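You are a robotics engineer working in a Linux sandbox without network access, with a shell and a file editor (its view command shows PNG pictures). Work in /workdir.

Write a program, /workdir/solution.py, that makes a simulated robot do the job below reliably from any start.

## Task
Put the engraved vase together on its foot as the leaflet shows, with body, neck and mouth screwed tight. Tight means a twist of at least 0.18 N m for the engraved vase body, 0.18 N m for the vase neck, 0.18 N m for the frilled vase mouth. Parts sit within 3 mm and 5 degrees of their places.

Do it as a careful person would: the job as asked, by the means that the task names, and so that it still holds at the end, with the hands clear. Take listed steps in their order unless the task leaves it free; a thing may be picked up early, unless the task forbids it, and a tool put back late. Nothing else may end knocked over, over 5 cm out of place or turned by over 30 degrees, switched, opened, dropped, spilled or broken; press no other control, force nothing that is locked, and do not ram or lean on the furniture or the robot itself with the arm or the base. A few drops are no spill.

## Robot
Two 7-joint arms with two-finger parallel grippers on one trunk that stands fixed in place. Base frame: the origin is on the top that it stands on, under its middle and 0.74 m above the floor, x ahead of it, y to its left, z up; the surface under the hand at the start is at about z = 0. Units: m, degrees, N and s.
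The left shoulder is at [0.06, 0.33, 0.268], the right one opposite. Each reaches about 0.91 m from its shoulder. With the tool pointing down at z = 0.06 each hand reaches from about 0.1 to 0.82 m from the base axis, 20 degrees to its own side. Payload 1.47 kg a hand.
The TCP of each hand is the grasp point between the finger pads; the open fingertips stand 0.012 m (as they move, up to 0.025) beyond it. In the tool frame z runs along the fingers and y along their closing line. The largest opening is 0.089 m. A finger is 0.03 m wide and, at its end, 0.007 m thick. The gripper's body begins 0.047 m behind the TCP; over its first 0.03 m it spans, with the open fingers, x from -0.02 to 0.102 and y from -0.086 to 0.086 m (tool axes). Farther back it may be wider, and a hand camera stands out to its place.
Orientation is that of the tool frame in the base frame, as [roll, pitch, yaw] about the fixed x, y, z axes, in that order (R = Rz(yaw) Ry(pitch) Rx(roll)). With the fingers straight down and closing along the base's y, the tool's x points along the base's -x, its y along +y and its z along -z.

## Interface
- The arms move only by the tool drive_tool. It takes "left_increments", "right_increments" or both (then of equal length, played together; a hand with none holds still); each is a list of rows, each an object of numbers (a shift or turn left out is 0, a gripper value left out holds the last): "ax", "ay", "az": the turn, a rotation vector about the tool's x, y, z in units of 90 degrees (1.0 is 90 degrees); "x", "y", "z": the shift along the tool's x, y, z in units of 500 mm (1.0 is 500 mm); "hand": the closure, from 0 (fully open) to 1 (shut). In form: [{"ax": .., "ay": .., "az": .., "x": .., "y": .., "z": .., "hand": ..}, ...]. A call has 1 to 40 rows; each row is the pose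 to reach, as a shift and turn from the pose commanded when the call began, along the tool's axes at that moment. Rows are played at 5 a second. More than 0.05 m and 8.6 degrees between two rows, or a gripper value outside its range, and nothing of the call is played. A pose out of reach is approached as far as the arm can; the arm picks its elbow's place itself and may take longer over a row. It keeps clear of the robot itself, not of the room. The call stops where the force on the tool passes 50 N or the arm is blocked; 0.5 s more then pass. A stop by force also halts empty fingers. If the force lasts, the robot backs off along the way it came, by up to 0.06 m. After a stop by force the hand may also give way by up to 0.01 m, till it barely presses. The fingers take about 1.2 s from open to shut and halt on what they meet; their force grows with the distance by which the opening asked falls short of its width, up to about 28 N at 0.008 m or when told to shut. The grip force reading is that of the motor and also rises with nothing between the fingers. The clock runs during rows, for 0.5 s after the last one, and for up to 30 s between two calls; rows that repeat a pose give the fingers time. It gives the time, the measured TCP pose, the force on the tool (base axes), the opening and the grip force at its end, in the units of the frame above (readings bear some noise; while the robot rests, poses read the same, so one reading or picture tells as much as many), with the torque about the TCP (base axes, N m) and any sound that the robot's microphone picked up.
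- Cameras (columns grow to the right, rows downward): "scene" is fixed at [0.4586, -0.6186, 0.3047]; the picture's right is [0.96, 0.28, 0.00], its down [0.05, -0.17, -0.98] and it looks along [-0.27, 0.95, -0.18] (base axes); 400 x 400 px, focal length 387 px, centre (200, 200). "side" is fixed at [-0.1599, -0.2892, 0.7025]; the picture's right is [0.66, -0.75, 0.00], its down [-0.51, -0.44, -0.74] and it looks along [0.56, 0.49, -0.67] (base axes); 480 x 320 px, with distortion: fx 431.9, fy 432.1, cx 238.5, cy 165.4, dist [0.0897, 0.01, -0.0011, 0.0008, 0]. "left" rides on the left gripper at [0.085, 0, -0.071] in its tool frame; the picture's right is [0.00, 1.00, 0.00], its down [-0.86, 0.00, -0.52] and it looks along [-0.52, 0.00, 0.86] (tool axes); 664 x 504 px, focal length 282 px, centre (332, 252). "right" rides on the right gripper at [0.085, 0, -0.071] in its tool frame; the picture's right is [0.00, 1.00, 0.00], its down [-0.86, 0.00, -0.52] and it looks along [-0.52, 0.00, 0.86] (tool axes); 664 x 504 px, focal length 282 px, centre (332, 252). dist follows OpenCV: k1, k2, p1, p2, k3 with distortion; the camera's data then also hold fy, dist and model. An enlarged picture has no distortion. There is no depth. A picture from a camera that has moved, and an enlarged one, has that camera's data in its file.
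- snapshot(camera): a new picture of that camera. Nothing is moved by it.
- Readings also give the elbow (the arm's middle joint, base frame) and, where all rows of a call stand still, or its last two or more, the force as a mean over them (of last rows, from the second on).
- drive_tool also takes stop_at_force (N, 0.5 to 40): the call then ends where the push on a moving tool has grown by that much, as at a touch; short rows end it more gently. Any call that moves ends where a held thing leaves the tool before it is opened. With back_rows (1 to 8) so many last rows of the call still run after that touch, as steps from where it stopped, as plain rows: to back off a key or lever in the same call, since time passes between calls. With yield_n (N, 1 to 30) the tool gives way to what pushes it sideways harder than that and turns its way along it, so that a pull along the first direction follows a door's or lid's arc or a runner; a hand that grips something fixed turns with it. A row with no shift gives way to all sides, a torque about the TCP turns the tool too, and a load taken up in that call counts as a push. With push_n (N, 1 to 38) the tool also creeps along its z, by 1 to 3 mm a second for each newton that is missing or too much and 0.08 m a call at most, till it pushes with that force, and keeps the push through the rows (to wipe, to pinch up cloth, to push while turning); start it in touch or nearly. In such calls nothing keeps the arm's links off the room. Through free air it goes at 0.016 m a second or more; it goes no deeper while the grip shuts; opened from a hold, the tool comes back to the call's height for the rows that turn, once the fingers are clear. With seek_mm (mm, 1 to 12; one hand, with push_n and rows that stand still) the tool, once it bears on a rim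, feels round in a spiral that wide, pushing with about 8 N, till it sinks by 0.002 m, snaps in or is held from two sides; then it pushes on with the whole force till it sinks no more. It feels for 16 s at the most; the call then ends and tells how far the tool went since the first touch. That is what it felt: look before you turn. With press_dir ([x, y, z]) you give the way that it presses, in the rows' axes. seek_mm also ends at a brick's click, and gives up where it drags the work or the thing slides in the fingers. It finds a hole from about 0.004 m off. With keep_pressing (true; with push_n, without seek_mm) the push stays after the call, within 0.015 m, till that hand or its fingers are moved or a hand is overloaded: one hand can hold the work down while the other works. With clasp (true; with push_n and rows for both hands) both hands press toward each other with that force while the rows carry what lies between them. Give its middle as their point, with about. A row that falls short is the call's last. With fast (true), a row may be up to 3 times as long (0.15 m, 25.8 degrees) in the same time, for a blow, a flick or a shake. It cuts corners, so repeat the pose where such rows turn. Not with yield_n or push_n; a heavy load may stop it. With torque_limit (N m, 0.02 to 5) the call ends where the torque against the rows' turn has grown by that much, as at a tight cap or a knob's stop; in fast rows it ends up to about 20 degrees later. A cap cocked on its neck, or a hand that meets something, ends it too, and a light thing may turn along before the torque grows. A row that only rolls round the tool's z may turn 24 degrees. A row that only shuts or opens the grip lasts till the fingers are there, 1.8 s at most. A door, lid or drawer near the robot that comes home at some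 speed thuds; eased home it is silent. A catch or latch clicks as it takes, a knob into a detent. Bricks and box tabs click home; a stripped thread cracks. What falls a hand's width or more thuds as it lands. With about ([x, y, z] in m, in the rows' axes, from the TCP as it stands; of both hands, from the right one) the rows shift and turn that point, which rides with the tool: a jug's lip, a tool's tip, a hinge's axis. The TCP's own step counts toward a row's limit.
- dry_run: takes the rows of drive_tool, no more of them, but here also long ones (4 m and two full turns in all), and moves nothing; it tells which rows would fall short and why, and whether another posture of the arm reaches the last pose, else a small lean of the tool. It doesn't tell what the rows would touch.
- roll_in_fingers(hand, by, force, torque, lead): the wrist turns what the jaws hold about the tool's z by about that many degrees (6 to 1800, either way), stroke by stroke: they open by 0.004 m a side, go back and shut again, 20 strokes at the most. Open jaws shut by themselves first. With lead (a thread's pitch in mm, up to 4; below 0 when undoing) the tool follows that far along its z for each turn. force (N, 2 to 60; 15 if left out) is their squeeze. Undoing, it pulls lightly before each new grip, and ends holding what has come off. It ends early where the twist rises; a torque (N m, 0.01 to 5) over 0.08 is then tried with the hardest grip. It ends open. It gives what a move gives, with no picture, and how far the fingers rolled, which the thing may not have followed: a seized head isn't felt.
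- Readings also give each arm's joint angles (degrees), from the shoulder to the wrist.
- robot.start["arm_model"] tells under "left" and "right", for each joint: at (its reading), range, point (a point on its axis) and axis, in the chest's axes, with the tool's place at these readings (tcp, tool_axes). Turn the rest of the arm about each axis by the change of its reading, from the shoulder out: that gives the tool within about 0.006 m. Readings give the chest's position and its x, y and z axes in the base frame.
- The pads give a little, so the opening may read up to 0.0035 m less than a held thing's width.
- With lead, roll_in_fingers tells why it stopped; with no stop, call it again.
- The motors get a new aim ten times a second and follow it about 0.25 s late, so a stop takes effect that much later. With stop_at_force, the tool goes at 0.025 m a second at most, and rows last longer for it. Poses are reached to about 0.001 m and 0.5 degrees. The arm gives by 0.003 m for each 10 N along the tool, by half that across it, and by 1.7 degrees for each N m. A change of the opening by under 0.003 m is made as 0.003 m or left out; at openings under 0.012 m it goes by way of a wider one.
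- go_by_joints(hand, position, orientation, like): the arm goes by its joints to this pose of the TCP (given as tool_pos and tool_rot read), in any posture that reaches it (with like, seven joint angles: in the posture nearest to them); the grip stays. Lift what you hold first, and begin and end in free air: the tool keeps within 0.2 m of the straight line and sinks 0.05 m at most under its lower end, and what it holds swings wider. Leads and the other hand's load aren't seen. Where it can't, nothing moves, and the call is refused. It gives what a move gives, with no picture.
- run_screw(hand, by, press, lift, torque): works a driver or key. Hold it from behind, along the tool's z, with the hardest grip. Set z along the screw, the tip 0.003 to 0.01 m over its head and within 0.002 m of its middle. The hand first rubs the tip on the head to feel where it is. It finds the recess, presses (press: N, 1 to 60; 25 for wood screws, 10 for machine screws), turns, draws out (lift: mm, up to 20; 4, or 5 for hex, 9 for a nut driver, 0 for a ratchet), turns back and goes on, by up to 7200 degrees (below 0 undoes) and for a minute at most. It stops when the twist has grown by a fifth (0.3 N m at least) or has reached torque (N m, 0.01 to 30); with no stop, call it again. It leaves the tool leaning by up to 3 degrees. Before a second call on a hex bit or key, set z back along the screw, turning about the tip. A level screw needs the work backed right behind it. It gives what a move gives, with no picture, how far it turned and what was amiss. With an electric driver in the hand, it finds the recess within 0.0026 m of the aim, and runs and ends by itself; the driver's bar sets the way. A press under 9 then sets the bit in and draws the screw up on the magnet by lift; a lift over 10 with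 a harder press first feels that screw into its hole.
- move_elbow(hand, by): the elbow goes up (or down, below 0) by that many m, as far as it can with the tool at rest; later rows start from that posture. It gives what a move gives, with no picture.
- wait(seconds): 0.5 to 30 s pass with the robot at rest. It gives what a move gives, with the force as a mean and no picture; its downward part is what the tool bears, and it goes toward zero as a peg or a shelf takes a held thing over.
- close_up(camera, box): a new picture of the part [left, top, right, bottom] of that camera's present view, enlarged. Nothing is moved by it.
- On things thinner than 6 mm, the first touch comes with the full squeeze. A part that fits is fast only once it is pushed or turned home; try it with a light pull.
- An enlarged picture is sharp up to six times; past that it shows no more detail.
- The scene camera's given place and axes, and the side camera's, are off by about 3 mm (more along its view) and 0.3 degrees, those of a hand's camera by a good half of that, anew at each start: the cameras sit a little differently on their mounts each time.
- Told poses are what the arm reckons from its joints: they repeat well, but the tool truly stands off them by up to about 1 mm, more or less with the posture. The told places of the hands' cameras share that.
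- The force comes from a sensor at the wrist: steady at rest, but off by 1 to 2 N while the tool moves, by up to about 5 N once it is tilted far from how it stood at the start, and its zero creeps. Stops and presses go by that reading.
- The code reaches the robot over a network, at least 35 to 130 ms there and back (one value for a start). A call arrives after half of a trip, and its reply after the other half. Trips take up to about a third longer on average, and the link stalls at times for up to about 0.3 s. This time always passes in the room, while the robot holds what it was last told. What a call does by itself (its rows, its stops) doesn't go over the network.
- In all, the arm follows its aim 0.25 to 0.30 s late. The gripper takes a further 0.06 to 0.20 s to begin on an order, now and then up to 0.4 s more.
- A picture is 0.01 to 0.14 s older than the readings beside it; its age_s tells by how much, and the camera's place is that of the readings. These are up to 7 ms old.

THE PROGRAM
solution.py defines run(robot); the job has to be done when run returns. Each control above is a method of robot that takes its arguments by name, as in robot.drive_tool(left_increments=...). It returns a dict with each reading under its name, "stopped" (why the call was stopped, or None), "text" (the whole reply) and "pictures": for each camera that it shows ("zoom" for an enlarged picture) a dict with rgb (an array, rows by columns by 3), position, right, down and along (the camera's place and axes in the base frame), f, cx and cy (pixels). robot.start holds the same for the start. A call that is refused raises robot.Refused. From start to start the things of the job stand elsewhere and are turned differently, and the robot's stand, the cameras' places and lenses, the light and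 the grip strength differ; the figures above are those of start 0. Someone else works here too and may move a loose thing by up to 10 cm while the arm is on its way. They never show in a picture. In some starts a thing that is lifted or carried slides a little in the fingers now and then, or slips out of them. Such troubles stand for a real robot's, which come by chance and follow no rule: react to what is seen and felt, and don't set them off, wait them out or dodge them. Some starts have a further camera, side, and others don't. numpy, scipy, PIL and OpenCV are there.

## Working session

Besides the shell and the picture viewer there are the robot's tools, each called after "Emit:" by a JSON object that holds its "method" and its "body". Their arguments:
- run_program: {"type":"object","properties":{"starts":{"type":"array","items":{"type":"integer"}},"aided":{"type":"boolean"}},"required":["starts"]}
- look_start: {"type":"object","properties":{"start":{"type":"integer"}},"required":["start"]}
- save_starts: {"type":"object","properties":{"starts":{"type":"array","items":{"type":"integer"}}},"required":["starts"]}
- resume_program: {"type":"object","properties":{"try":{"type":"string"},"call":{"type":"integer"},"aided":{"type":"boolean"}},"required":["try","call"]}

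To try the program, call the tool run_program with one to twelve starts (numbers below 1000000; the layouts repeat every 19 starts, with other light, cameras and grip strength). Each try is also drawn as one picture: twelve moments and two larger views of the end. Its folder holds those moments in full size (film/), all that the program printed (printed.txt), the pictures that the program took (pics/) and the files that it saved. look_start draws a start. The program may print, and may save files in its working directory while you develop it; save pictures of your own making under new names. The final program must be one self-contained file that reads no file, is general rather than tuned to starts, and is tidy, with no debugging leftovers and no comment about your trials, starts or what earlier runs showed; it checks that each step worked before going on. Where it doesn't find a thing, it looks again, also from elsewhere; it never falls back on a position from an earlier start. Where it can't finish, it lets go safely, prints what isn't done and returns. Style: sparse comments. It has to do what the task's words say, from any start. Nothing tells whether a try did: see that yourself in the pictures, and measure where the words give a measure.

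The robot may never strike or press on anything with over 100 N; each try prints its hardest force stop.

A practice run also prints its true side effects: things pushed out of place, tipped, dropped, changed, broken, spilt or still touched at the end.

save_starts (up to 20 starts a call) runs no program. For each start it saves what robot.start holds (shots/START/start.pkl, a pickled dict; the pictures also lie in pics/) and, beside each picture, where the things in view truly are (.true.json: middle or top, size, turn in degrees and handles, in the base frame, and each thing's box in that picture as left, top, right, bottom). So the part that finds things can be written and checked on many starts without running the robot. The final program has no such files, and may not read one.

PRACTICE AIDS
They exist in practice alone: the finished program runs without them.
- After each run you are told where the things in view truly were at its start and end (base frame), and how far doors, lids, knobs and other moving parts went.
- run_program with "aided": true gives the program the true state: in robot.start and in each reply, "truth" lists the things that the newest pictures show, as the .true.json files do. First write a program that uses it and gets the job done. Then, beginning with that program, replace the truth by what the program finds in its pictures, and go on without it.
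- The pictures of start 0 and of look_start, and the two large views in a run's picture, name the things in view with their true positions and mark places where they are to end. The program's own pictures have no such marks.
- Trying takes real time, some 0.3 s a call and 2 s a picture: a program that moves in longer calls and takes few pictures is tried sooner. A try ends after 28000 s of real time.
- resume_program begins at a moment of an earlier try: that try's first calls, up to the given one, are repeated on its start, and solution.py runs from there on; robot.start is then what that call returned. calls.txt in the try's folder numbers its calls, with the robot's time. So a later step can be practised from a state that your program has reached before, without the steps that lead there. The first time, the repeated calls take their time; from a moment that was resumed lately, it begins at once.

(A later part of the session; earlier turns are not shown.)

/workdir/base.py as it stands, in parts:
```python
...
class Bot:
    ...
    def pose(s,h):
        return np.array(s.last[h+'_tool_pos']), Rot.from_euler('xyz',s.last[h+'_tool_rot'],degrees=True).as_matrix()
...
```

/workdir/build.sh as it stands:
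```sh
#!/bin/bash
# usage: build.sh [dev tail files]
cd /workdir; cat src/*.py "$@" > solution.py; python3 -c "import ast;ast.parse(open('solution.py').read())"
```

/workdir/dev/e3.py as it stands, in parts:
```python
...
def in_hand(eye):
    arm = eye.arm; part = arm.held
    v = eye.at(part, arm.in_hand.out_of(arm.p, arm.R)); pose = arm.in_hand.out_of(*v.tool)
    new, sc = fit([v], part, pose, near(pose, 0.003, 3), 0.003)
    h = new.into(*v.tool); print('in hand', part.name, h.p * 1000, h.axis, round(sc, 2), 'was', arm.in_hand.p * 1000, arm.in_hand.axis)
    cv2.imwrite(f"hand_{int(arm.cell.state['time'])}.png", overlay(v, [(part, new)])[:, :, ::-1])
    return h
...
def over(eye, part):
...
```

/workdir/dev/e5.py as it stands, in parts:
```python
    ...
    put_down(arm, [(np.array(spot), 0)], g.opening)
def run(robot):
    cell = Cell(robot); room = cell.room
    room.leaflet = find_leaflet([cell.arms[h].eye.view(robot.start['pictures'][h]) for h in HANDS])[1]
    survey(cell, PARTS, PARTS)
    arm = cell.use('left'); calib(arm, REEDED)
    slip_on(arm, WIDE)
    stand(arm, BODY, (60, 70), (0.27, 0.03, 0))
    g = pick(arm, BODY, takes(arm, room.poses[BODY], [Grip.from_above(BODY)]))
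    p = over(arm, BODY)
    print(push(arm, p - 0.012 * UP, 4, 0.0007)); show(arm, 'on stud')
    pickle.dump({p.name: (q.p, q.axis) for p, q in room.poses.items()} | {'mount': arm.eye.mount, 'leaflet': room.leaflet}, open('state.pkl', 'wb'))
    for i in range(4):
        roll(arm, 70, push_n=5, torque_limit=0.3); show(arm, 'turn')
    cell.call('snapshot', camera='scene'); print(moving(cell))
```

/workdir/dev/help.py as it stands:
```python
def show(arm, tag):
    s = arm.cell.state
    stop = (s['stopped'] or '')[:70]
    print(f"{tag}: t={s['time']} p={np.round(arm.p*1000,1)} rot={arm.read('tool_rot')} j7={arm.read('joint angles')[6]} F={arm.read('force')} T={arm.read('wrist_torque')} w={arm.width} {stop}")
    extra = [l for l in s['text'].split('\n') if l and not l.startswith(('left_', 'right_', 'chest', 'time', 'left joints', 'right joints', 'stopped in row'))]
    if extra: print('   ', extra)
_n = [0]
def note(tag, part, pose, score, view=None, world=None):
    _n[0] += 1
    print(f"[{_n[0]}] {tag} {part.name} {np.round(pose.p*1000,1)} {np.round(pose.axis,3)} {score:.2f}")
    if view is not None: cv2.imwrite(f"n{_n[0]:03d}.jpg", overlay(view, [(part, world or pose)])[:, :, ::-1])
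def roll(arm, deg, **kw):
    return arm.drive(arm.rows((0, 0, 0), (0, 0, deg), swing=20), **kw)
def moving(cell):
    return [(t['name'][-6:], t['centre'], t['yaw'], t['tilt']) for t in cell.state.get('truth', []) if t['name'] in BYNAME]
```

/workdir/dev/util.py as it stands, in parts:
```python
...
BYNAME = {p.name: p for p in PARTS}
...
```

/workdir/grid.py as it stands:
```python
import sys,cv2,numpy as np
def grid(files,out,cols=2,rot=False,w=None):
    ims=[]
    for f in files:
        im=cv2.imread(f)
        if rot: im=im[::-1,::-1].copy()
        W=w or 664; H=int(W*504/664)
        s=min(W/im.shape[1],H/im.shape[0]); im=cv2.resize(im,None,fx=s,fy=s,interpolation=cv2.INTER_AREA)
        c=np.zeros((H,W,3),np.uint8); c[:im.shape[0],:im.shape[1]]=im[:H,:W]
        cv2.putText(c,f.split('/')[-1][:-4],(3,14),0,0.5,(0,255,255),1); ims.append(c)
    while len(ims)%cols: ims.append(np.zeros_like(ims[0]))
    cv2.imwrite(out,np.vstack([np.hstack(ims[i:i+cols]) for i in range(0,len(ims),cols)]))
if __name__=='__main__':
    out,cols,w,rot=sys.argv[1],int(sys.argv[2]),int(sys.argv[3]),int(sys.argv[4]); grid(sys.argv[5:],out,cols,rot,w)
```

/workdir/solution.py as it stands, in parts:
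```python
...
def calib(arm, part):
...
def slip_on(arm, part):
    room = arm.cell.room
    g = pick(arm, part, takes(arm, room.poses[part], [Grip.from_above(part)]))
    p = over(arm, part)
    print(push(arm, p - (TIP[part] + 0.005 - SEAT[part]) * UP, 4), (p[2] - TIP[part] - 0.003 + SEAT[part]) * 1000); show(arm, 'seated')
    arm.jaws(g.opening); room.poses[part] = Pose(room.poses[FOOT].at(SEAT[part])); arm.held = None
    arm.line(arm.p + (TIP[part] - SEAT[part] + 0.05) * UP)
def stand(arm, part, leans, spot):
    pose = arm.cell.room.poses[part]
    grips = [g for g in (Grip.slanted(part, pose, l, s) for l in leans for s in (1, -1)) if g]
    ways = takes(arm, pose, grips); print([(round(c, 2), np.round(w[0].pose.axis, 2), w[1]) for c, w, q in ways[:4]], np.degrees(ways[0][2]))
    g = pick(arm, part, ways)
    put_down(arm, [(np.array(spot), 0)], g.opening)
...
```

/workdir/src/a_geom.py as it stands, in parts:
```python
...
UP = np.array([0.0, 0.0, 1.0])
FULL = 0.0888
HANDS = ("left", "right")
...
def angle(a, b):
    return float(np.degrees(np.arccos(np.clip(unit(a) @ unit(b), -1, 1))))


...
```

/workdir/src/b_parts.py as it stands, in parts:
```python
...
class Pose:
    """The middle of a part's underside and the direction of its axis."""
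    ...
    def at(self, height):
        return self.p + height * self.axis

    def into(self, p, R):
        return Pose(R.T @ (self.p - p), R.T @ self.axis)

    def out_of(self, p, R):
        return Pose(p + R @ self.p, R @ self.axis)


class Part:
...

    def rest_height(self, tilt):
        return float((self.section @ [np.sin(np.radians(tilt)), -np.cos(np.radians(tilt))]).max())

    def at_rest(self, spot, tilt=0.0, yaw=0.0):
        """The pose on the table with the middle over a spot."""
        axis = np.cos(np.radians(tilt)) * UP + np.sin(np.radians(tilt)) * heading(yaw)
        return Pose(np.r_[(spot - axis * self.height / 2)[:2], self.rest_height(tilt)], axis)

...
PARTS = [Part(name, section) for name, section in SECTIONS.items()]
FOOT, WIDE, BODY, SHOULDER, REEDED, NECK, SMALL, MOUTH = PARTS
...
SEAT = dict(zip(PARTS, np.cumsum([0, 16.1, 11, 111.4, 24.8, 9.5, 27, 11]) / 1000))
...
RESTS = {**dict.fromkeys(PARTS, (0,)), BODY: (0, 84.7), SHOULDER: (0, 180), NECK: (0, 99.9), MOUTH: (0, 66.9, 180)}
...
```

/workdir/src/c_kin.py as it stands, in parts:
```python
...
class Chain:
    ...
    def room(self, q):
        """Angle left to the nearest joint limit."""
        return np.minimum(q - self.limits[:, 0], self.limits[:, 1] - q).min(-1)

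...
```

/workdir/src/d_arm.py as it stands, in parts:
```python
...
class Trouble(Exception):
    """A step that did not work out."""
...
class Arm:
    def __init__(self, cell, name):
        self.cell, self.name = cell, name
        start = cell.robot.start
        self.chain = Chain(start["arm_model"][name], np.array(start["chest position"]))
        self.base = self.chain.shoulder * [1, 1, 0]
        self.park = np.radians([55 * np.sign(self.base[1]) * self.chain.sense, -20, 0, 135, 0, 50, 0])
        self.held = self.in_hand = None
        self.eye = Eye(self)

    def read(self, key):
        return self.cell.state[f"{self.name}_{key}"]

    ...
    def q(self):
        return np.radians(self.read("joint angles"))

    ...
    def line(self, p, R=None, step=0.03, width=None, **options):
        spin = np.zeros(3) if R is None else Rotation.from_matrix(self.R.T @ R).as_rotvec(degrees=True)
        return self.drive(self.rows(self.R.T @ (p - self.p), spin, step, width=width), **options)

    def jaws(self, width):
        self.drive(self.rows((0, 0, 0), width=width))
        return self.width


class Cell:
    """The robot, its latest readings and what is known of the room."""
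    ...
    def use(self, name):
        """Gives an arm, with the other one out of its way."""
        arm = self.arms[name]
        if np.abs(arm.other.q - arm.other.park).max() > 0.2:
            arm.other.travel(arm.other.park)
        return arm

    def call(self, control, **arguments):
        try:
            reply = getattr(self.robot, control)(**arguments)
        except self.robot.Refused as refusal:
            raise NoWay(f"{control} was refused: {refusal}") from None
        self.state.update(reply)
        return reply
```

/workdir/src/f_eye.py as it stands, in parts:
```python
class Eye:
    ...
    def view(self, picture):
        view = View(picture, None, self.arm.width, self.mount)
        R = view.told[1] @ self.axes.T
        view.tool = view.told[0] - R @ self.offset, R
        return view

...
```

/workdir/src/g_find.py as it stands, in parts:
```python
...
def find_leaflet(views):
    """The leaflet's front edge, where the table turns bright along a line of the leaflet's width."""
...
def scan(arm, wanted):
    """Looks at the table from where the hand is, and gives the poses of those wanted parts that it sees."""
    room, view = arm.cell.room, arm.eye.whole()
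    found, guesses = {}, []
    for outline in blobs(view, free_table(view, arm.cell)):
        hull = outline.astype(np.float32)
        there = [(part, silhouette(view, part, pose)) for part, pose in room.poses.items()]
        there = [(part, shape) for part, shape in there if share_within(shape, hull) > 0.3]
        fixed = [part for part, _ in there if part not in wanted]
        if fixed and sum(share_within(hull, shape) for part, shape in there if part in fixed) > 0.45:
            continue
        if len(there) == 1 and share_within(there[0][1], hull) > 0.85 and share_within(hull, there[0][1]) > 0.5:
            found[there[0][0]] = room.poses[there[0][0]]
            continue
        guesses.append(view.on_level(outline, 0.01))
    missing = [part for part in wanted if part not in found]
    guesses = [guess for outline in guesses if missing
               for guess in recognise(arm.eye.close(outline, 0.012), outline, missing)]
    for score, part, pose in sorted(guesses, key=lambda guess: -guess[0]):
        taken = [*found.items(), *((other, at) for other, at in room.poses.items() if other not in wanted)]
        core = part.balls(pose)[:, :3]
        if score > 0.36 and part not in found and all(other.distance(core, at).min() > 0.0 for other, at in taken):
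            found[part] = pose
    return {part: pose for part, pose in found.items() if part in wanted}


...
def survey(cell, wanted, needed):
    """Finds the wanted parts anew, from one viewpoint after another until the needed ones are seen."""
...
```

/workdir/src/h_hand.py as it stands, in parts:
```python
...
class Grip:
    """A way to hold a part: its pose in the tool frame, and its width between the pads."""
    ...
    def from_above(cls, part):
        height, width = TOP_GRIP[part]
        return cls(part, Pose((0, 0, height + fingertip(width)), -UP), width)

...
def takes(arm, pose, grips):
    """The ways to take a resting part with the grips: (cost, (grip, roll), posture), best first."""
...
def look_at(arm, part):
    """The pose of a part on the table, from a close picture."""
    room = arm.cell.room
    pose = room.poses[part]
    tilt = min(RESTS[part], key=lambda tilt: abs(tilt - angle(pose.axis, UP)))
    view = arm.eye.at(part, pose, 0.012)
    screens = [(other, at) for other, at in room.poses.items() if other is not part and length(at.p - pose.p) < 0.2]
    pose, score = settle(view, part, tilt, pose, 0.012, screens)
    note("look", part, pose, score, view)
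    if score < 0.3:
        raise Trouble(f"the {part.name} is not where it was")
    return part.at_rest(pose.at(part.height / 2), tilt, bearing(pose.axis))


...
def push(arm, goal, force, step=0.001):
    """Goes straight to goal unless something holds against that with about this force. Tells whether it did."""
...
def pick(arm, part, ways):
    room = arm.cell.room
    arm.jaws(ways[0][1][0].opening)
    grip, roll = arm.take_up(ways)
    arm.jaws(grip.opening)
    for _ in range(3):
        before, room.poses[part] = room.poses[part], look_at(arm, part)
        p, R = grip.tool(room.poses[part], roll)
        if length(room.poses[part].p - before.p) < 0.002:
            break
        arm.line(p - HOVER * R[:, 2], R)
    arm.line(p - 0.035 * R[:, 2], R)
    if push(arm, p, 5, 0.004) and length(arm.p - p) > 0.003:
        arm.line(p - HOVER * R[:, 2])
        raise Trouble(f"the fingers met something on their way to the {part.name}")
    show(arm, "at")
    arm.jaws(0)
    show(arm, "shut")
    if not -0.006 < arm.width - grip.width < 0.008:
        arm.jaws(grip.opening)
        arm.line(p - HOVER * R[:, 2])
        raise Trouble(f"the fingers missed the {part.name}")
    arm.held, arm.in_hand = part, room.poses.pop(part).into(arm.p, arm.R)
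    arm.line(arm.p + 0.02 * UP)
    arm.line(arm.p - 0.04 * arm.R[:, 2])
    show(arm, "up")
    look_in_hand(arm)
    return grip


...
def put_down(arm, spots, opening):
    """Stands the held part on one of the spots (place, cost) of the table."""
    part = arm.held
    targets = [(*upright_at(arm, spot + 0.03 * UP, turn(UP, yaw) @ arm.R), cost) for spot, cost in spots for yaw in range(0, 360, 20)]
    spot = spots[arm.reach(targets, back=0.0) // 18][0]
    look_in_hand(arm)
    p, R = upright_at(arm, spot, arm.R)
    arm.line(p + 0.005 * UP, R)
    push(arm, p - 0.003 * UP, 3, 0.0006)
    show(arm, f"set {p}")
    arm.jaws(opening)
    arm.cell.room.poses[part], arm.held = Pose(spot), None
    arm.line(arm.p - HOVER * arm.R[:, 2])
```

Emit:
{"method": "run_program", "body": {"starts": [1], "aided": true}}

```text
start 1: the program crashed; ended at 125 s after 82 calls; force stops 0; side effects: sv body is still touched; picture: runs/010_start1/film.png
truly, at the start (base frame, m): vase foot middle [0.387, 0.12, 0.019], turned 14.0 degrees; wide bead ring middle [0.37, -0.066, 0.006], turned -151.0 degrees; vase shoulder middle [0.478, -0.108, 0.013], turned -35.0 degrees; reeded bead ring middle [0.378, 0.271, 0.005], turned -56.0 degrees; small bead ring middle [0.346, -0.161, 0.006], turned 25.0 degrees; engraved vase body middle [0.233, 0.097, 0.025], turned 88.0 degrees; vase neck middle [0.201, -0.187, 0.013], turned 106.0 degrees; frilled vase mouth middle [0.475, 0.205, 0.02], turned -3.0 degrees; leaflet middle [0.668, 0.04, 0.133], turned -94.0 degrees
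truly, at the end (base frame, m): vase foot middle [0.388, 0.12, 0.019], turned 14.0 degrees; wide bead ring middle [0.387, 0.119, 0.022], turned 120.0 degrees; vase shoulder middle [0.478, -0.108, 0.013], turned -35.0 degrees; reeded bead ring middle [0.378, 0.271, 0.005], turned -56.0 degrees; small bead ring middle [0.346, -0.161, 0.006], turned 25.0 degrees; engraved vase body middle [0.27, 0.04, 0.08], turned -134.0 degrees; vase neck middle [0.201, -0.187, 0.013], turned 106.0 degrees; frilled vase mouth middle [0.475, 0.205, 0.02], turned -3.0 degrees; leaflet middle [0.668, 0.04, 0.133], turned -94.0 degrees
 119.5  41.2] rot=[179.9, -0.2, -90.2] j7=-59.4 F=[-0.2, -0.1, -1.1] T=[0.0, -0.04, 0.01] w=0.0456 
[(np.float64(0.61), array([ 0.87,  0.  , -0.5 ]), 0), (np.float64(0.67), array([ 0.87,  0.  , -0.5 ]), 0), (np.float64(0.68), array([ 0.87,  0.  , -0.5 ]), 0), (np.float64(0.77), array([ 0.94,  0.  , -0.34]), 0)] [ 45.5128  -2.5241  -1.4246 142.8441  12.1413  62.0372  19.2577]
[7] look engraved vase body [156.7 119.8  17.2] [ 0.952 -0.294  0.087] 0.54
[8] look engraved vase body [157.4 119.6  17.4] [ 0.951 -0.293  0.097] 0.53
at: t=92.0 p=[218.  101.1  31.4] rot=[179.7, 24.6, -17.4] j7=17.2 F=[-0.1, 0.0, -0.2] T=[-0.01, 0.0, 0.0] w=0.0679 
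shut: t=94.1 p=[218.1 101.2  31.5] rot=[179.7, 24.6, -17.4] j7=17.2 F=[0.0, 0.0, 0.2] T=[-0.01, -0.01, 0.0] w=0.0488 
up: t=96.1 p=[234.2  96.3  87.8] rot=[179.7, 24.6, -17.4] j7=19.1 F=[-0.2, 0.0, -2.5] T=[-0.01, 0.0, 0.0] w=0.0488 
[9] in hand engraved vase body [-51.6  -0.8  38.6] [ 0.867 -0.    -0.499] 0.56
[10] in hand engraved vase body [-51.4  -0.7  38.9] [ 0.865 -0.001 -0.502] 0.63
set [0.2671 0.0227 0.064 ]: t=106.1 p=[267.5  23.1  63.2] rot=[-179.9, -60.2, 62.3] j7=149.0 F=[0.5, 0.6, 1.8] T=[-0.06, 0.06, 0.02] w=0.0488 stopped in row 12 (left hand): the force on the tool changed by as muc
[11] look engraved vase body [270.9  29.2  -0.7] [-0.     0.001  1.   ] 0.45
at: t=119.7 p=[269.9  29.3 118.4] rot=[179.9, -0.2, 0.1] j7=54.7 F=[-0.1, 0.0, 0.2] T=[-0.03, -0.02, 0.01] w=0.0792 
shut: t=121.7 p=[270.5  29.6 118.5] rot=[179.9, -0.2, 0.1] j7=54.6 F=[-0.1, 0.3, 0.5] T=[-0.05, -0.02, 0.01] w=0.0569 
up: t=124.7 p=[269.6  30.2 178.6] rot=[179.8, -0.3, 0.1] j7=54.2 F=[-0.2, 0.1, 0.2] T=[-0.03, -0.02, 0.01] w=0.0072 stopped in row 2 (left hand): the held thing left the tool; the comman
[12] in hand engraved vase body [  1.7  -1.8 116.3] [ 0.014  0.023 -1.   ] 0.07
Traceback (most recent call last):
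  File "solution.py", line 1245, in run
    g = pick(arm, BODY, takes(arm, room.poses[BODY], [Grip.from_above(BODY)]))
  File "solution.py", line 1120, in pick
    look_in_hand(arm)
    ~~~~~~~~~~~~^^^^^
  File "solution.py", line 1078, in look_in_hand
    raise Trouble(f"the {part.name} does not sit in the fingers as it should")
<run_path>.Trouble: the engraved vase body does not sit in the fingers as it should
```

```bash
cd /workdir && head -20 runs/010_start1/printed.txt | cut -c1-220; tail -12 runs/010_start1/calls.txt | cut -c1-250; ls runs/010_start1 runs/010_start1/film; cd runs/010_start1; python3 ../../grid.py ../../v/a.png 4 480 0 n00[2-7].jpg n009.jpg n01[012].jpg film/$(ls film | tail -1)
```

```text
calib left [ 0.761  -0.2698 -1.8359] [-0.0275  0.1647  0.084 ] [ 0.1472 -2.2865  0.0904  0.0517 -2.4085 -0.1524] 0.5109497555523717 [0.9, 0.89, 0.9, 0.79, 0.81, 0.77]
[1] look wide bead ring [369.7 -67.3  -0.1] [-0.001  0.     1.   ] 0.77
[2] look wide bead ring [369.8 -67.3   0.1] [-0.002  0.     1.   ] 0.76
at: t=61.7 p=[369.8 -67.3  24.7] rot=[179.8, 0.0, -0.1] j7=52.5 F=[-0.3, 0.0, 0.2] T=[-0.01, -0.03, 0.02] w=0.0679 
shut: t=63.8 p=[370.  -67.3  24.9] rot=[179.8, -0.1, 0.4] j7=52.9 F=[-0.1, 0.0, 0.1] T=[-0.04, -0.02, 0.01] w=0.0456 
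up: t=65.9 p=[369.4 -67.4  84.3] rot=[179.8, 0.0, 0.3] j7=52.8 F=[-0.3, 0.0, -1.2] T=[0.0, -0.05, 0.01] w=0.0456 
[3] in hand wide bead ring [ 0.5 -0.8 24.6] [-0.     0.005 -1.   ] 0.87
[4] in hand wide bead ring [ 0.5 -0.8 24.6] [ 0.     0.004 -1.   ] 0.84
[5] stud vase foot [388.3 119.5   1.3] [-0.004  0.001  1.   ] 0.77
[6] stud vase foot [387.6 118.9   1.1] [-0.001  0.003  1.   ] 0.73
near: t=72.3 p=[387.8 119.7  66.9] rot=[179.9, -0.2, -90.2] j7=-58.3 F=[-0.2, -0.1, -1.1] T=[0.01, -0.02, 0.01] w=0.0456 
False 42.61102867285171
seated: t=78.4 p=[387.5 119.5  41.2] rot=[179.9, -0.2, -90.2] j7=-59.4 F=[-0.2, -0.1, -1.1] T=[0.0, -0.04, 0.01] w=0.0456 
[(np.float64(0.61), array([ 0.87,  0.  , -0.5 ]), 0), (np.float64(0.67), array([ 0.87,  0.  , -0.5 ]), 0), (np.float64(0.68), array([ 0.87,  0.  , -0.5 ]), 0), (np.float64(0.77), array([ 0.94,  0.  , -0.34]), 0)] [ 45.51
[7] look engraved vase body [156.7 119.8  17.2] [ 0.952 -0.294  0.087] 0.54
[8] look engraved vase body [157.4 119.6  17.4] [ 0.951 -0.293  0.097] 0.53
at: t=92.0 p=[218.  101.1  31.4] rot=[179.7, 24.6, -17.4] j7=17.2 F=[-0.1, 0.0, -0.2] T=[-0.01, 0.0, 0.0] w=0.0679 
shut: t=94.1 p=[218.1 101.2  31.5] rot=[179.7, 24.6, -17.4] j7=17.2 F=[0.0, 0.0, 0.2] T=[-0.01, -0.01, 0.0] w=0.0488 
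up: t=96.1 p=[234.2  96.3  87.8] rot=[179.7, 24.6, -17.4] j7=19.1 F=[-0.2, 0.0, -2.5] T=[-0.01, 0.0, 0.0] w=0.0488 
[9] in hand engraved vase body [-51.6  -0.8  38.6] [ 0.867 -0.    -0.499] 0.56
71 108.9 s drive_tool
72 110.3 s drive_tool
73 112.8 s go_by_joints
74 114.8 s go_by_joints
75 115.7 s drive_tool
76 115.8 s close_up
77 117.2 s drive_tool
78 119.7 s drive_tool
79 121.7 s drive_tool
80 122.8 s drive_tool
81 124.7 s drive_tool
82 124.8 s close_up
runs/010_start1:
calls.txt
film
film.png
n001.jpg
n002.jpg
n003.jpg
n004.jpg
n005.jpg
n006.jpg
n007.jpg
n008.jpg
n009.jpg
n010.jpg
n011.jpg
n012.jpg
pics
printed.txt
solution.py

runs/010_start1/film:
00_0s.png
01_10s.png
02_27s.png
03_35s.png
04_47s.png
05_59s.png
06_70s.png
07_84s.png
08_95s.png
09_100s.png
10_113s.png
11_125s.png
```

View /workdir/v/a.png

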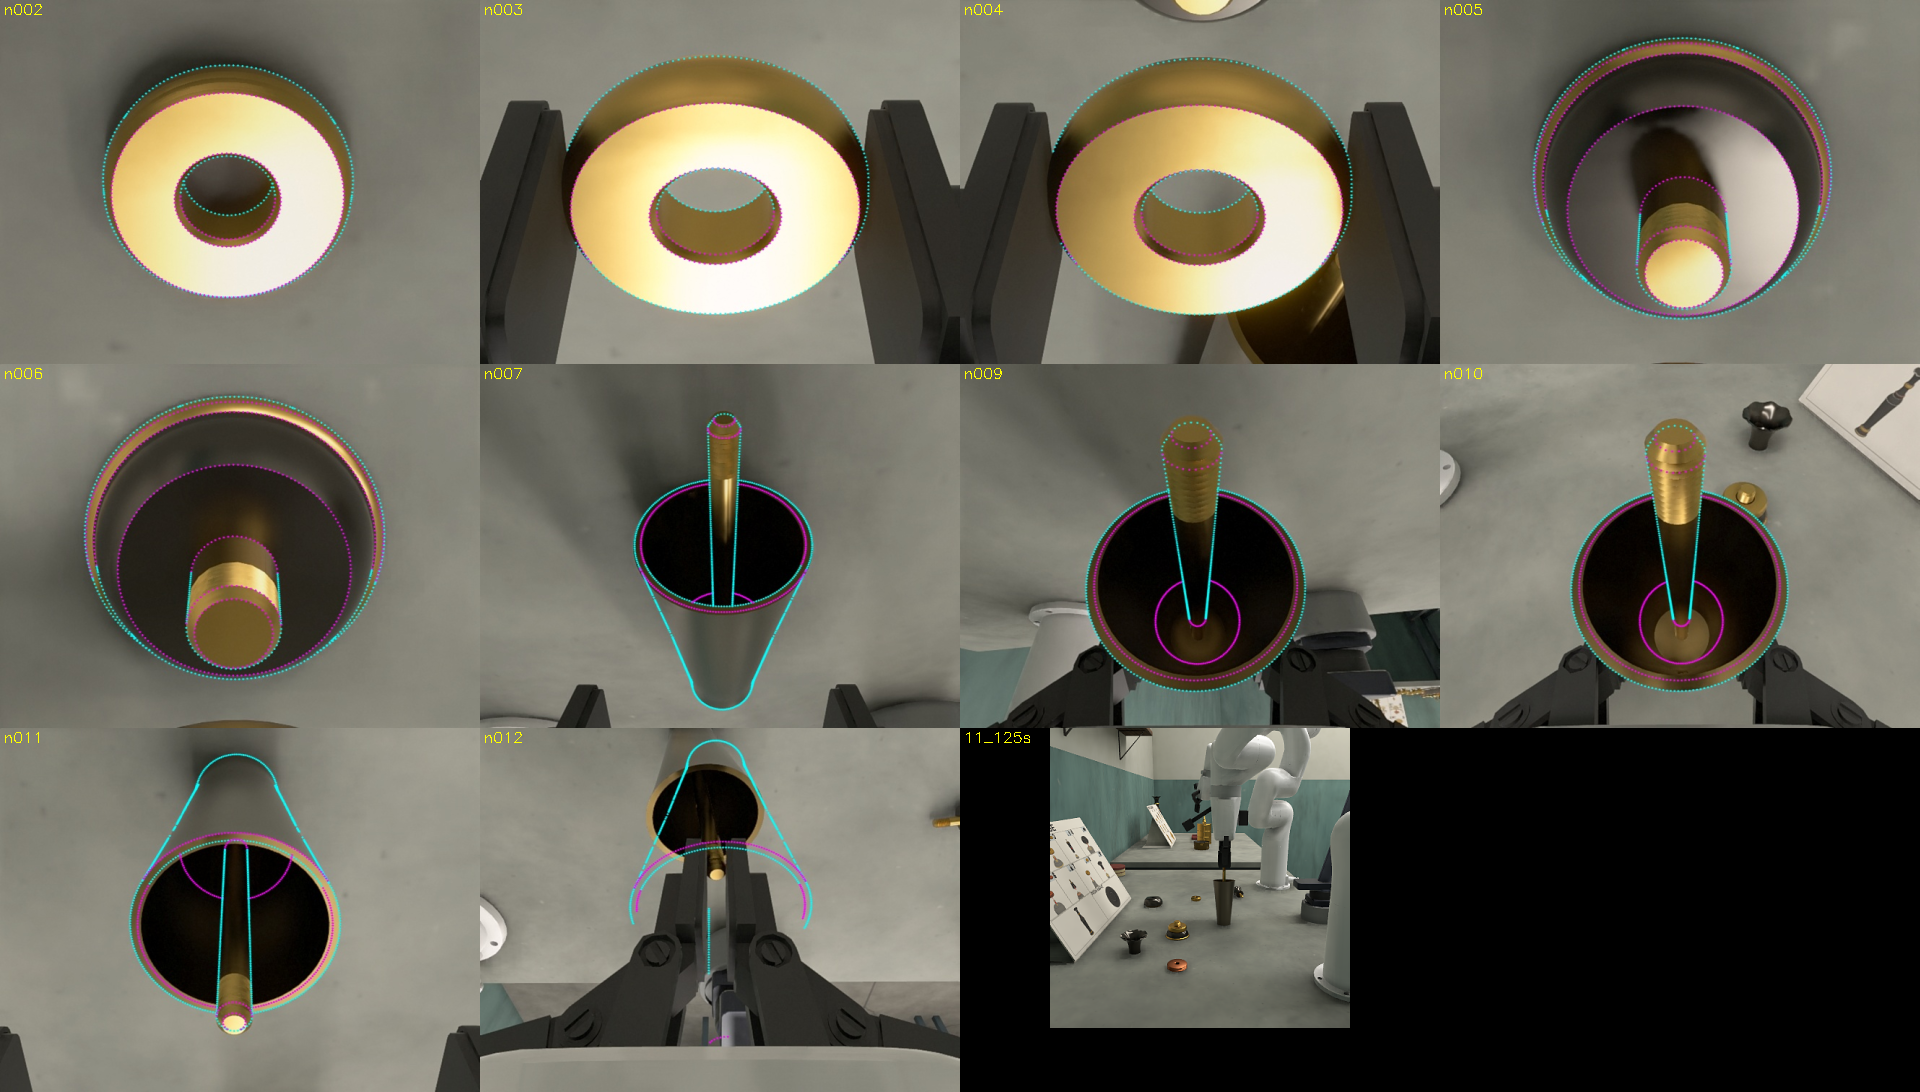

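```bash
cd /workdir && sed -i 's/^            found\[part\] = pose$/            found[part] = part.at_rest(pose.at(part.height \/ 2), part.rest_tilt(pose), bearing(pose.axis))/' src/g_find.py && python3 - <<'EOF'
s=open('/workdir/src/b_parts.py').read()
s=s.replace('''    def rest_height(self''','''    def rest_tilt(self, pose):
        return min(RESTS[self], key=lambda tilt: abs(tilt - angle(pose.axis, UP)))

    def rest_height(self''')
open('/workdir/src/b_parts.py','w').write(s)
s=open('/workdir/src/h_hand.py').read()
s=s.replace("tilt = min(RESTS[part], key=lambda tilt: abs(tilt - angle(pose.axis, UP)))","tilt = part.rest_tilt(pose)")
open('/workdir/src/h_hand.py','w').write(s)
s=open('/workdir/dev/e5.py').read()
open('/workdir/dev/mech.py','w').write(s[:s.index('def run(robot)')])
EOF
cat > dev/e6.py <<'EOF'
def run(robot):
    print(list(robot.start))
    try: print(len(open('/workdir/shots/1/start.pkl','rb').read()))
    except Exception as e: print(e)
    def z(r): print(r['time'], r['left_tool_pos'], r['left_force'], r['left_grip_width'], r['left_gripper_force'], r['stopped'])
    for i in range(8):
        z(robot.drive_tool(left_increments=[{'z': -0.02}]))
    z(robot.wait(seconds=3))
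    robot.snapshot(camera='left')
EOF
./build.sh dev/util.py dev/help.py dev/e6.py
```

```text
(no output)
```

Emit:
{"method": "resume_program", "body": {"try": "runs/010_start1", "call": 79}}

```text
start 1: the program ran to its end; ended at 133 s after 10 calls; force stops 0; side effects: sv body is still touched; picture: runs/011_start1/film.png
truly, at the start (base frame, m): vase foot middle [0.387, 0.12, 0.019], turned 14.0 degrees; wide bead ring middle [0.37, -0.066, 0.006], turned -151.0 degrees; vase shoulder middle [0.478, -0.108, 0.013], turned -35.0 degrees; reeded bead ring middle [0.378, 0.271, 0.005], turned -56.0 degrees; small bead ring middle [0.346, -0.161, 0.006], turned 25.0 degrees; engraved vase body middle [0.233, 0.097, 0.025], turned 88.0 degrees; vase neck middle [0.201, -0.187, 0.013], turned 106.0 degrees; frilled vase mouth middle [0.475, 0.205, 0.02], turned -3.0 degrees; leaflet middle [0.668, 0.04, 0.133], turned -94.0 degrees
truly, at the end (base frame, m): vase foot middle [0.388, 0.12, 0.019], turned 14.0 degrees; wide bead ring middle [0.387, 0.119, 0.022], turned 120.0 degrees; vase shoulder middle [0.478, -0.108, 0.013], turned -35.0 degrees; reeded bead ring middle [0.378, 0.271, 0.005], turned -56.0 degrees; small bead ring middle [0.346, -0.161, 0.006], turned 25.0 degrees; engraved vase body middle [0.27, 0.029, 0.098], turned -135.0 degrees; vase neck middle [0.201, -0.187, 0.013], turned 106.0 degrees; frilled vase mouth middle [0.475, 0.205, 0.02], turned -3.0 degrees; leaflet middle [0.668, 0.04, 0.133], turned -94.0 degrees
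['stopped', 'text', 'time', 'left_tool_pos', 'left_tool_rot', 'left_force', 'left_mean force', 'left_wrist_torque', 'left_grip_width', 'left_gripper_force', 'left_joint angles', 'left_elbow', 'right_tool_pos', 'right_tool_rot', 'right_force', 'right_mean force', 'right_wrist_torque', 'right_grip_width', 'right_gripper_force', 'right_joint angles', 'right_elbow', "left joints allow a turn about the tool's z of", 'chest position', 'chest axes', 'pictures', 'arm_model']
2953879
122.8 [0.2706, 0.0294, 0.1288] [-0.1, 0.2, -2.1] 0.0569 27.0 None
123.7 [0.2704, 0.0298, 0.1384] [-0.1, 0.0, -2.0] 0.0569 27.3 None
124.6 [0.2702, 0.0294, 0.1485] [-0.1, 0.1, -1.8] 0.0569 27.0 None
125.5 [0.2701, 0.0298, 0.1585] [-0.2, 0.2, -2.2] 0.0569 27.1 None
126.4 [0.2703, 0.0298, 0.1694] [-0.2, 0.1, 0.0] 0.0571 0.0 None
127.2 [0.2703, 0.0297, 0.1714] [0.0, 0.2, 0.4] 0.0149 1.5 stopped in row 1 (left hand): the held thing left the tool; the commanded pose is now the measured one
128.1 [0.27, 0.0292, 0.1813] [-0.1, 0.1, -2.0] 0.0076 27.7 None
129.0 [0.2705, 0.0299, 0.1913] [-0.1, 0.1, -2.2] 0.0076 27.9 None
132.6 [0.2701, 0.0295, 0.1911] [-0.1, 0.1, -2.2] 0.0076 27.4 None
```

```bash
cd /workdir
python3 - <<'EOF'
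s=open('/workdir/src/d_arm.py').read()
s=s.replace('''        self.state.update(reply)
        return reply
''','''        self.state.update(reply)
        for arm in self.arms.values():
            if arm.held and (arm.width < arm.held_width - 0.005 or "left the tool" in (reply["stopped"] or "")):
                part, arm.held = arm.held, None
                self.room.poses[part] = part.at_rest(arm.in_hand.out_of(arm.p, arm.R).p)
                raise Trouble(f"the {part.name} slipped out of the fingers")
        return reply
''').replace("self.held = self.in_hand = None","self.held = self.in_hand = self.held_width = None")
open('/workdir/src/d_arm.py','w').write(s)
s=open('/workdir/src/h_hand.py').read()
s=s.replace("    arm.jaws(0)\n","    arm.jaws(grip.width - 0.012)\n")
s=s.replace("    arm.held, arm.in_hand = part, room.poses.pop(part).into(arm.p, arm.R)\n","    arm.held, arm.in_hand, arm.held_width = part, room.poses.pop(part).into(arm.p, arm.R), arm.width\n")
s=s.replace('''    arm.jaws(opening)
    arm.cell.room.poses[part], arm.held = Pose(spot), None
''','''    arm.cell.room.poses[part], arm.held = Pose(spot), None
    arm.jaws(opening)
''')
open('/workdir/src/h_hand.py','w').write(s)
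s=open('/workdir/dev/mech.py').read()
s=s.replace("arm.jaws(g.opening); room.poses[part] = Pose(room.poses[FOOT].at(SEAT[part])); arm.held = None","arm.held = None; arm.jaws(g.opening); room.poses[part] = Pose(room.poses[FOOT].at(SEAT[part]))")
s+='''
def dump(cell, name='state.pkl'):
    pickle.dump(dict(poses={p.name: (q.p, q.axis) for p, q in cell.room.poses.items()}, leaflet=cell.room.leaflet,
        arms={h: (a.eye.__dict__ | {'arm': None}, a.held and a.held.name, a.in_hand and (a.in_hand.p, a.in_hand.axis), a.held_width) for h, a in cell.arms.items()}), open(name, 'wb'))
def restore(robot, path):
    d = pickle.load(open(path, 'rb'))
    if 'left' not in robot.start['pictures']: robot.start['pictures'] = pickle.load(open('/workdir/shots/1/start.pkl', 'rb'))['pictures']
    cell = Cell(robot); cell.room.leaflet = d['leaflet']; cell.room.poses = {BYNAME[n]: Pose(*v) for n, v in d['poses'].items()}
    for h, (e, held, ih, w) in d['arms'].items():
        a = cell.arms[h]; a.eye.__dict__.update(e | {'arm': a}); a.held = held and BYNAME[held]; a.in_hand = ih and Pose(*ih); a.held_width = w
    return cell
'''
open('/workdir/dev/mech.py','w').write(s)
EOF
cat > dev/e5.py <<'EOF'
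def run(robot):
    cell = Cell(robot); room = cell.room
    room.leaflet = find_leaflet([cell.arms[h].eye.view(robot.start['pictures'][h]) for h in HANDS])[1]
    survey(cell, PARTS, PARTS)
    arm = cell.use('left'); calib(arm, REEDED)
    slip_on(arm, WIDE)
    for i in range(3):
        try:
            if room.poses[BODY].axis[2] < 0.9: stand(arm, BODY, (60, 70), (0.27, 0.03, 0))
            g = pick(arm, BODY, takes(arm, room.poses[BODY], [Grip.from_above(BODY)])); break
        except Trouble as t:
            print(t); arm.jaws(FULL); arm.line(arm.p + 0.1 * UP); survey(cell, PARTS[2:], [BODY])
    p = over(arm, BODY)
    print(push(arm, p - 0.012 * UP, 4, 0.0007)); show(arm, 'on stud')
    dump(cell)
    for i in range(4):
        roll(arm, 70, push_n=5, torque_limit=0.3); show(arm, 'turn')
    cell.call('snapshot', camera='scene'); print(moving(cell))
EOF
./build.sh dev/util.py dev/help.py dev/mech.py dev/e5.py
```

```text
(no output)
```

Emit:
{"method": "run_program", "body": {"starts": [1], "aided": true}}

```text
start 1: the program crashed; ended at 67 s after 41 calls; force stops 0; side effects: none; picture: runs/012_start1/film.png
truly, at the start (base frame, m): vase foot middle [0.387, 0.12, 0.019], turned 14.0 degrees; wide bead ring middle [0.37, -0.066, 0.006], turned -151.0 degrees; vase shoulder middle [0.478, -0.108, 0.013], turned -35.0 degrees; reeded bead ring middle [0.378, 0.271, 0.005], turned -56.0 degrees; small bead ring middle [0.346, -0.161, 0.006], turned 25.0 degrees; engraved vase body middle [0.233, 0.097, 0.025], turned 88.0 degrees; vase neck middle [0.201, -0.187, 0.013], turned 106.0 degrees; frilled vase mouth middle [0.475, 0.205, 0.02], turned -3.0 degrees; leaflet middle [0.668, 0.04, 0.133], turned -94.0 degrees
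truly, at the end (base frame, m): vase foot middle [0.387, 0.12, 0.019], turned 14.0 degrees; wide bead ring middle [0.373, -0.072, 0.006], turned -153.0 degrees; vase shoulder middle [0.478, -0.108, 0.013], turned -35.0 degrees; reeded bead ring middle [0.378, 0.271, 0.005], turned -56.0 degrees; small bead ring middle [0.346, -0.161, 0.006], turned 25.0 degrees; engraved vase body middle [0.233, 0.097, 0.025], turned 88.0 degrees; vase neck middle [0.201, -0.187, 0.013], turned 106.0 degrees; frilled vase mouth middle [0.475, 0.205, 0.02], turned -3.0 degrees; leaflet middle [0.668, 0.04, 0.133], turned -94.0 degrees
calib left [ 1.0097 -0.0541 -1.723 ] [0.0277 0.1064 0.0571] [ 0.173  -2.2559  0.0438  0.2036 -2.4139 -0.092 ] 0.6607699215003356 [0.89, 0.9, 0.9, 0.83, 0.81, 0.78]
[1] look wide bead ring [370.1 -67.3  -0.1] [-0.002 -0.     1.   ] 0.77
[2] look wide bead ring [369.8 -67.3  -0. ] [-0.002 -0.     1.   ] 0.77
at: t=63.4 p=[369.8 -67.   24.9] rot=[179.7, 0.1, 0.0] j7=52.3 F=[-0.1, 0.0, 0.1] T=[0.0, -0.02, 0.01] w=0.0679 
shut: t=64.9 p=[369.8 -66.8  24.9] rot=[179.8, 0.1, 0.0] j7=52.3 F=[-0.2, 0.3, 0.6] T=[0.02, -0.05, 0.01] w=0.0456 
Traceback (most recent call last):
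  File "solution.py", line 1262, in run
    slip_on(arm, WIDE)
    ~~~~~~~^^^^^^^^^^^
  File "solution.py", line 1235, in slip_on
    g = pick(arm, part, takes(arm, room.poses[part], [Grip.from_above(part)]))
  File "solution.py", line 1126, in pick
    arm.line(arm.p - 0.04 * arm.R[:, 2])
    ~~~~~~~~^^^^^^^^^^^^^^^^^^^^^^^^^^^^
  File "solution.py", line 547, in line
    return self.drive(self.rows(self.R.T @ (p - self.p), spin, step, width=width), **options)
           ~~~~~~~~~~^^^^^^^^^^^^^^^^^^^^^^^^^^^^^^^^^^^^^^^^^^^^^^^^^^^^^^^^^^^^^^^^^^^^^^^^
  File "solution.py", line 543, in drive
    return self.cell.call("drive_tool", **{f"{self.name}_increments": rows}, **options)
           ~~~~~~~~~~~~~~^^^^^^^^^^^^^^^^^^^^^^^^^^^^^^^^^^^^^^^^^^^^^^^^^^^^^^^^^^^^^^
  File "solution.py", line 579, in call
    raise Trouble(f"the {part.name} slipped out of the fingers")
<run_path>.Trouble: the wide bead ring slipped out of the fingers
```

```bash
cd /workdir && cat >> dev/mech.py <<'EOF'
def attempt(arm, part, fn):
    for i in range(4):
        try: return fn()
        except Trouble as t:
            print('TROUBLE', t); show(arm, 'then'); print(arm.read('gripper_force'))
            arm.held = None; arm.jaws(FULL); arm.line(arm.p + 0.1 * UP); survey(arm.cell, PARTS[PARTS.index(part):], [part])
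def fetch(arm, part, leans, spot):
    room = arm.cell.room
    if room.poses[part].axis[2] < 0.9: stand(arm, part, leans, spot)
    g = pick(arm, part, takes(arm, room.poses[part], [Grip.from_above(part)]))
    p = over(arm, part)
    print(push(arm, p - 0.012 * UP, 4, 0.0007), (p[2] - 0.003) * 1000); show(arm, 'on stud')
EOF
sed -i 's/    show(arm, "shut")/    show(arm, f"shut {arm.read('"'gripper_force'"')}")/' src/h_hand.py
cat > dev/e5.py <<'EOF'
def run(robot):
    cell = Cell(robot); room = cell.room
    room.leaflet = find_leaflet([cell.arms[h].eye.view(robot.start['pictures'][h]) for h in HANDS])[1]
    survey(cell, PARTS, PARTS)
    arm = cell.use('left'); calib(arm, REEDED)
    attempt(arm, WIDE, lambda: slip_on(arm, WIDE))
    attempt(arm, BODY, lambda: fetch(arm, BODY, (60, 70), (0.27, 0.03, 0)))
    dump(cell)
    for i in range(4):
        roll(arm, 70, push_n=5, torque_limit=0.3); show(arm, 'turn')
    cell.call('snapshot', camera='scene'); print(moving(cell))
EOF
./build.sh dev/util.py dev/help.py dev/mech.py dev/e5.py
```

```text
(no output)
```

Emit:
{"method": "run_program", "body": {"starts": [1], "aided": true}}

```text
start 1: the program ran to its end; ended at 153 s after 101 calls; force stops 0; side effects: sv body is still touched; picture: runs/013_start1/film.png
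truly, at the start (base frame, m): vase foot middle [0.387, 0.12, 0.019], turned 14.0 degrees; wide bead ring middle [0.37, -0.066, 0.006], turned -151.0 degrees; vase shoulder middle [0.478, -0.108, 0.013], turned -35.0 degrees; reeded bead ring middle [0.378, 0.271, 0.005], turned -56.0 degrees; small bead ring middle [0.346, -0.161, 0.006], turned 25.0 degrees; engraved vase body middle [0.233, 0.097, 0.025], turned 88.0 degrees; vase neck middle [0.201, -0.187, 0.013], turned 106.0 degrees; frilled vase mouth middle [0.475, 0.205, 0.02], turned -3.0 degrees; leaflet middle [0.668, 0.04, 0.133], turned -94.0 degrees
truly, at the end (base frame, m): vase foot middle [0.387, 0.118, 0.019], turned -1.0 degrees; wide bead ring middle [0.387, 0.118, 0.022], turned 106.0 degrees; vase shoulder middle [0.478, -0.108, 0.013], turned -35.0 degrees; reeded bead ring middle [0.378, 0.271, 0.005], turned -56.0 degrees; small bead ring middle [0.346, -0.161, 0.006], turned 25.0 degrees; engraved vase body middle [0.388, 0.119, 0.109], turned 51.0 degrees; vase neck middle [0.201, -0.187, 0.013], turned 106.0 degrees; frilled vase mouth middle [0.475, 0.205, 0.02], turned -3.0 degrees; leaflet middle [0.668, 0.04, 0.133], turned -94.0 degrees
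0.1] T=[-0.04, -0.04, 0.01] w=0.0679 
shut 28.1: t=101.1 p=[218.8 100.2  32.2] rot=[-179.8, 24.5, -17.1] j7=18.0 F=[-0.1, -0.1, 0.0] T=[-0.03, -0.02, 0.0] w=0.0488 
up: t=103.3 p=[235.5  96.1  89.2] rot=[-179.8, 24.4, -17.0] j7=19.7 F=[0.0, 0.0, -2.0] T=[-0.03, -0.02, 0.01] w=0.0488 
[9] in hand engraved vase body [-52.   -1.1  39.7] [ 0.867  0.004 -0.498] 0.56
[10] in hand engraved vase body [-51.9  -1.1  39.6] [ 0.867  0.004 -0.498] 0.62
set [0.2669 0.022  0.0648]: t=112.8 p=[267.1  21.6  64.3] rot=[179.8, -60.2, 62.9] j7=149.1 F=[-0.1, -0.1, 0.4] T=[-0.1, -0.01, 0.01] w=0.0488 stopped in row 13 (left hand): the force on the tool changed by as muc
[11] look engraved vase body [270.7  28.4  -0.7] [0.    0.001 1.   ] 0.46
at: t=126.9 p=[270.8  28.5 118.2] rot=[-179.9, 0.2, 0.1] j7=54.5 F=[0.0, 0.2, 0.1] T=[-0.04, -0.01, 0.0] w=0.0792 
shut 27.5: t=128.4 p=[270.8  28.5 118.5] rot=[-179.9, -0.3, 0.1] j7=55.1 F=[-0.2, 0.6, 0.5] T=[-0.02, -0.03, 0.02] w=0.0569 
up: t=130.5 p=[270.2  28.5 178.3] rot=[-179.9, -0.3, 0.1] j7=54.8 F=[-0.1, 0.0, -2.3] T=[-0.02, -0.02, 0.0] w=0.0569 
[12] in hand engraved vase body [ -0.4  -1.2 119.5] [-0.002  0.004 -1.   ] 0.60
[13] in hand engraved vase body [ -0.3  -1.2 119.5] [-0.004  0.004 -1.   ] 0.61
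[14] stud vase foot [387.9 119.2   2.1] [-0.001  0.001  1.   ] 0.71
[15] stud vase foot [387.7 118.3   1.7] [-0.001  0.001  1.   ] 0.70
near: t=141.2 p=[389.2 119.3 160.7] rot=[179.8, 0.2, 105.3] j7=135.5 F=[-0.2, 0.2, -2.0] T=[-0.05, -0.04, 0.01] w=0.0569 
False 157.5209583597596
on stud: t=146.4 p=[387.7 119.7 149.7] rot=[179.8, 0.2, 105.3] j7=135.7 F=[-1.1, 0.8, -0.2] T=[-0.04, -0.04, 0.01] w=0.0569 
turn: t=147.9 p=[389.5 119.8 149.4] rot=[179.6, 0.1, 35.3] j7=66.1 F=[1.4, 0.6, 2.3] T=[0.0, -0.09, 0.0] w=0.0569 
turn: t=149.6 p=[388.6 118.5 149.5] rot=[179.7, -0.2, -34.9] j7=-3.2 F=[0.5, -1.3, 3.0] T=[0.0, -0.05, 0.03] w=0.0569 
turn: t=151.1 p=[388.2 119.2 149.2] rot=[-180.0, -0.3, -104.9] j7=-72.4 F=[-0.7, -1.5, 3.6] T=[-0.02, 0.07, 0.04] w=0.0569 
turn: t=152.6 p=[388.1 119.5 149. ] rot=[-179.8, -0.1, -174.8] j7=-141.5 F=[-1.4, -1.6, 1.0] T=[-0.11, 0.02, 0.0] w=0.0569 
[('e foot', [0.387, 0.118, 0.019], -1.0, 1), ('d ring', [0.387, 0.118, 0.022], 106.0, 1), ('oulder', [0.478, -0.108, 0.013], -35.0, 0), ('d ring', [0.378, 0.271, 0.005], -56.0, 0), ('d ring', [0.346, -0.161, 0.006], 25.0, 0), ('e body', [0.388, 0.119, 0.109], 51.0, 1), ('e neck', [0.201, -0.187, 0.013], 106.0, 100), (' mouth', [0.475, 0.205, 0.02], -3.0, 0)]
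```

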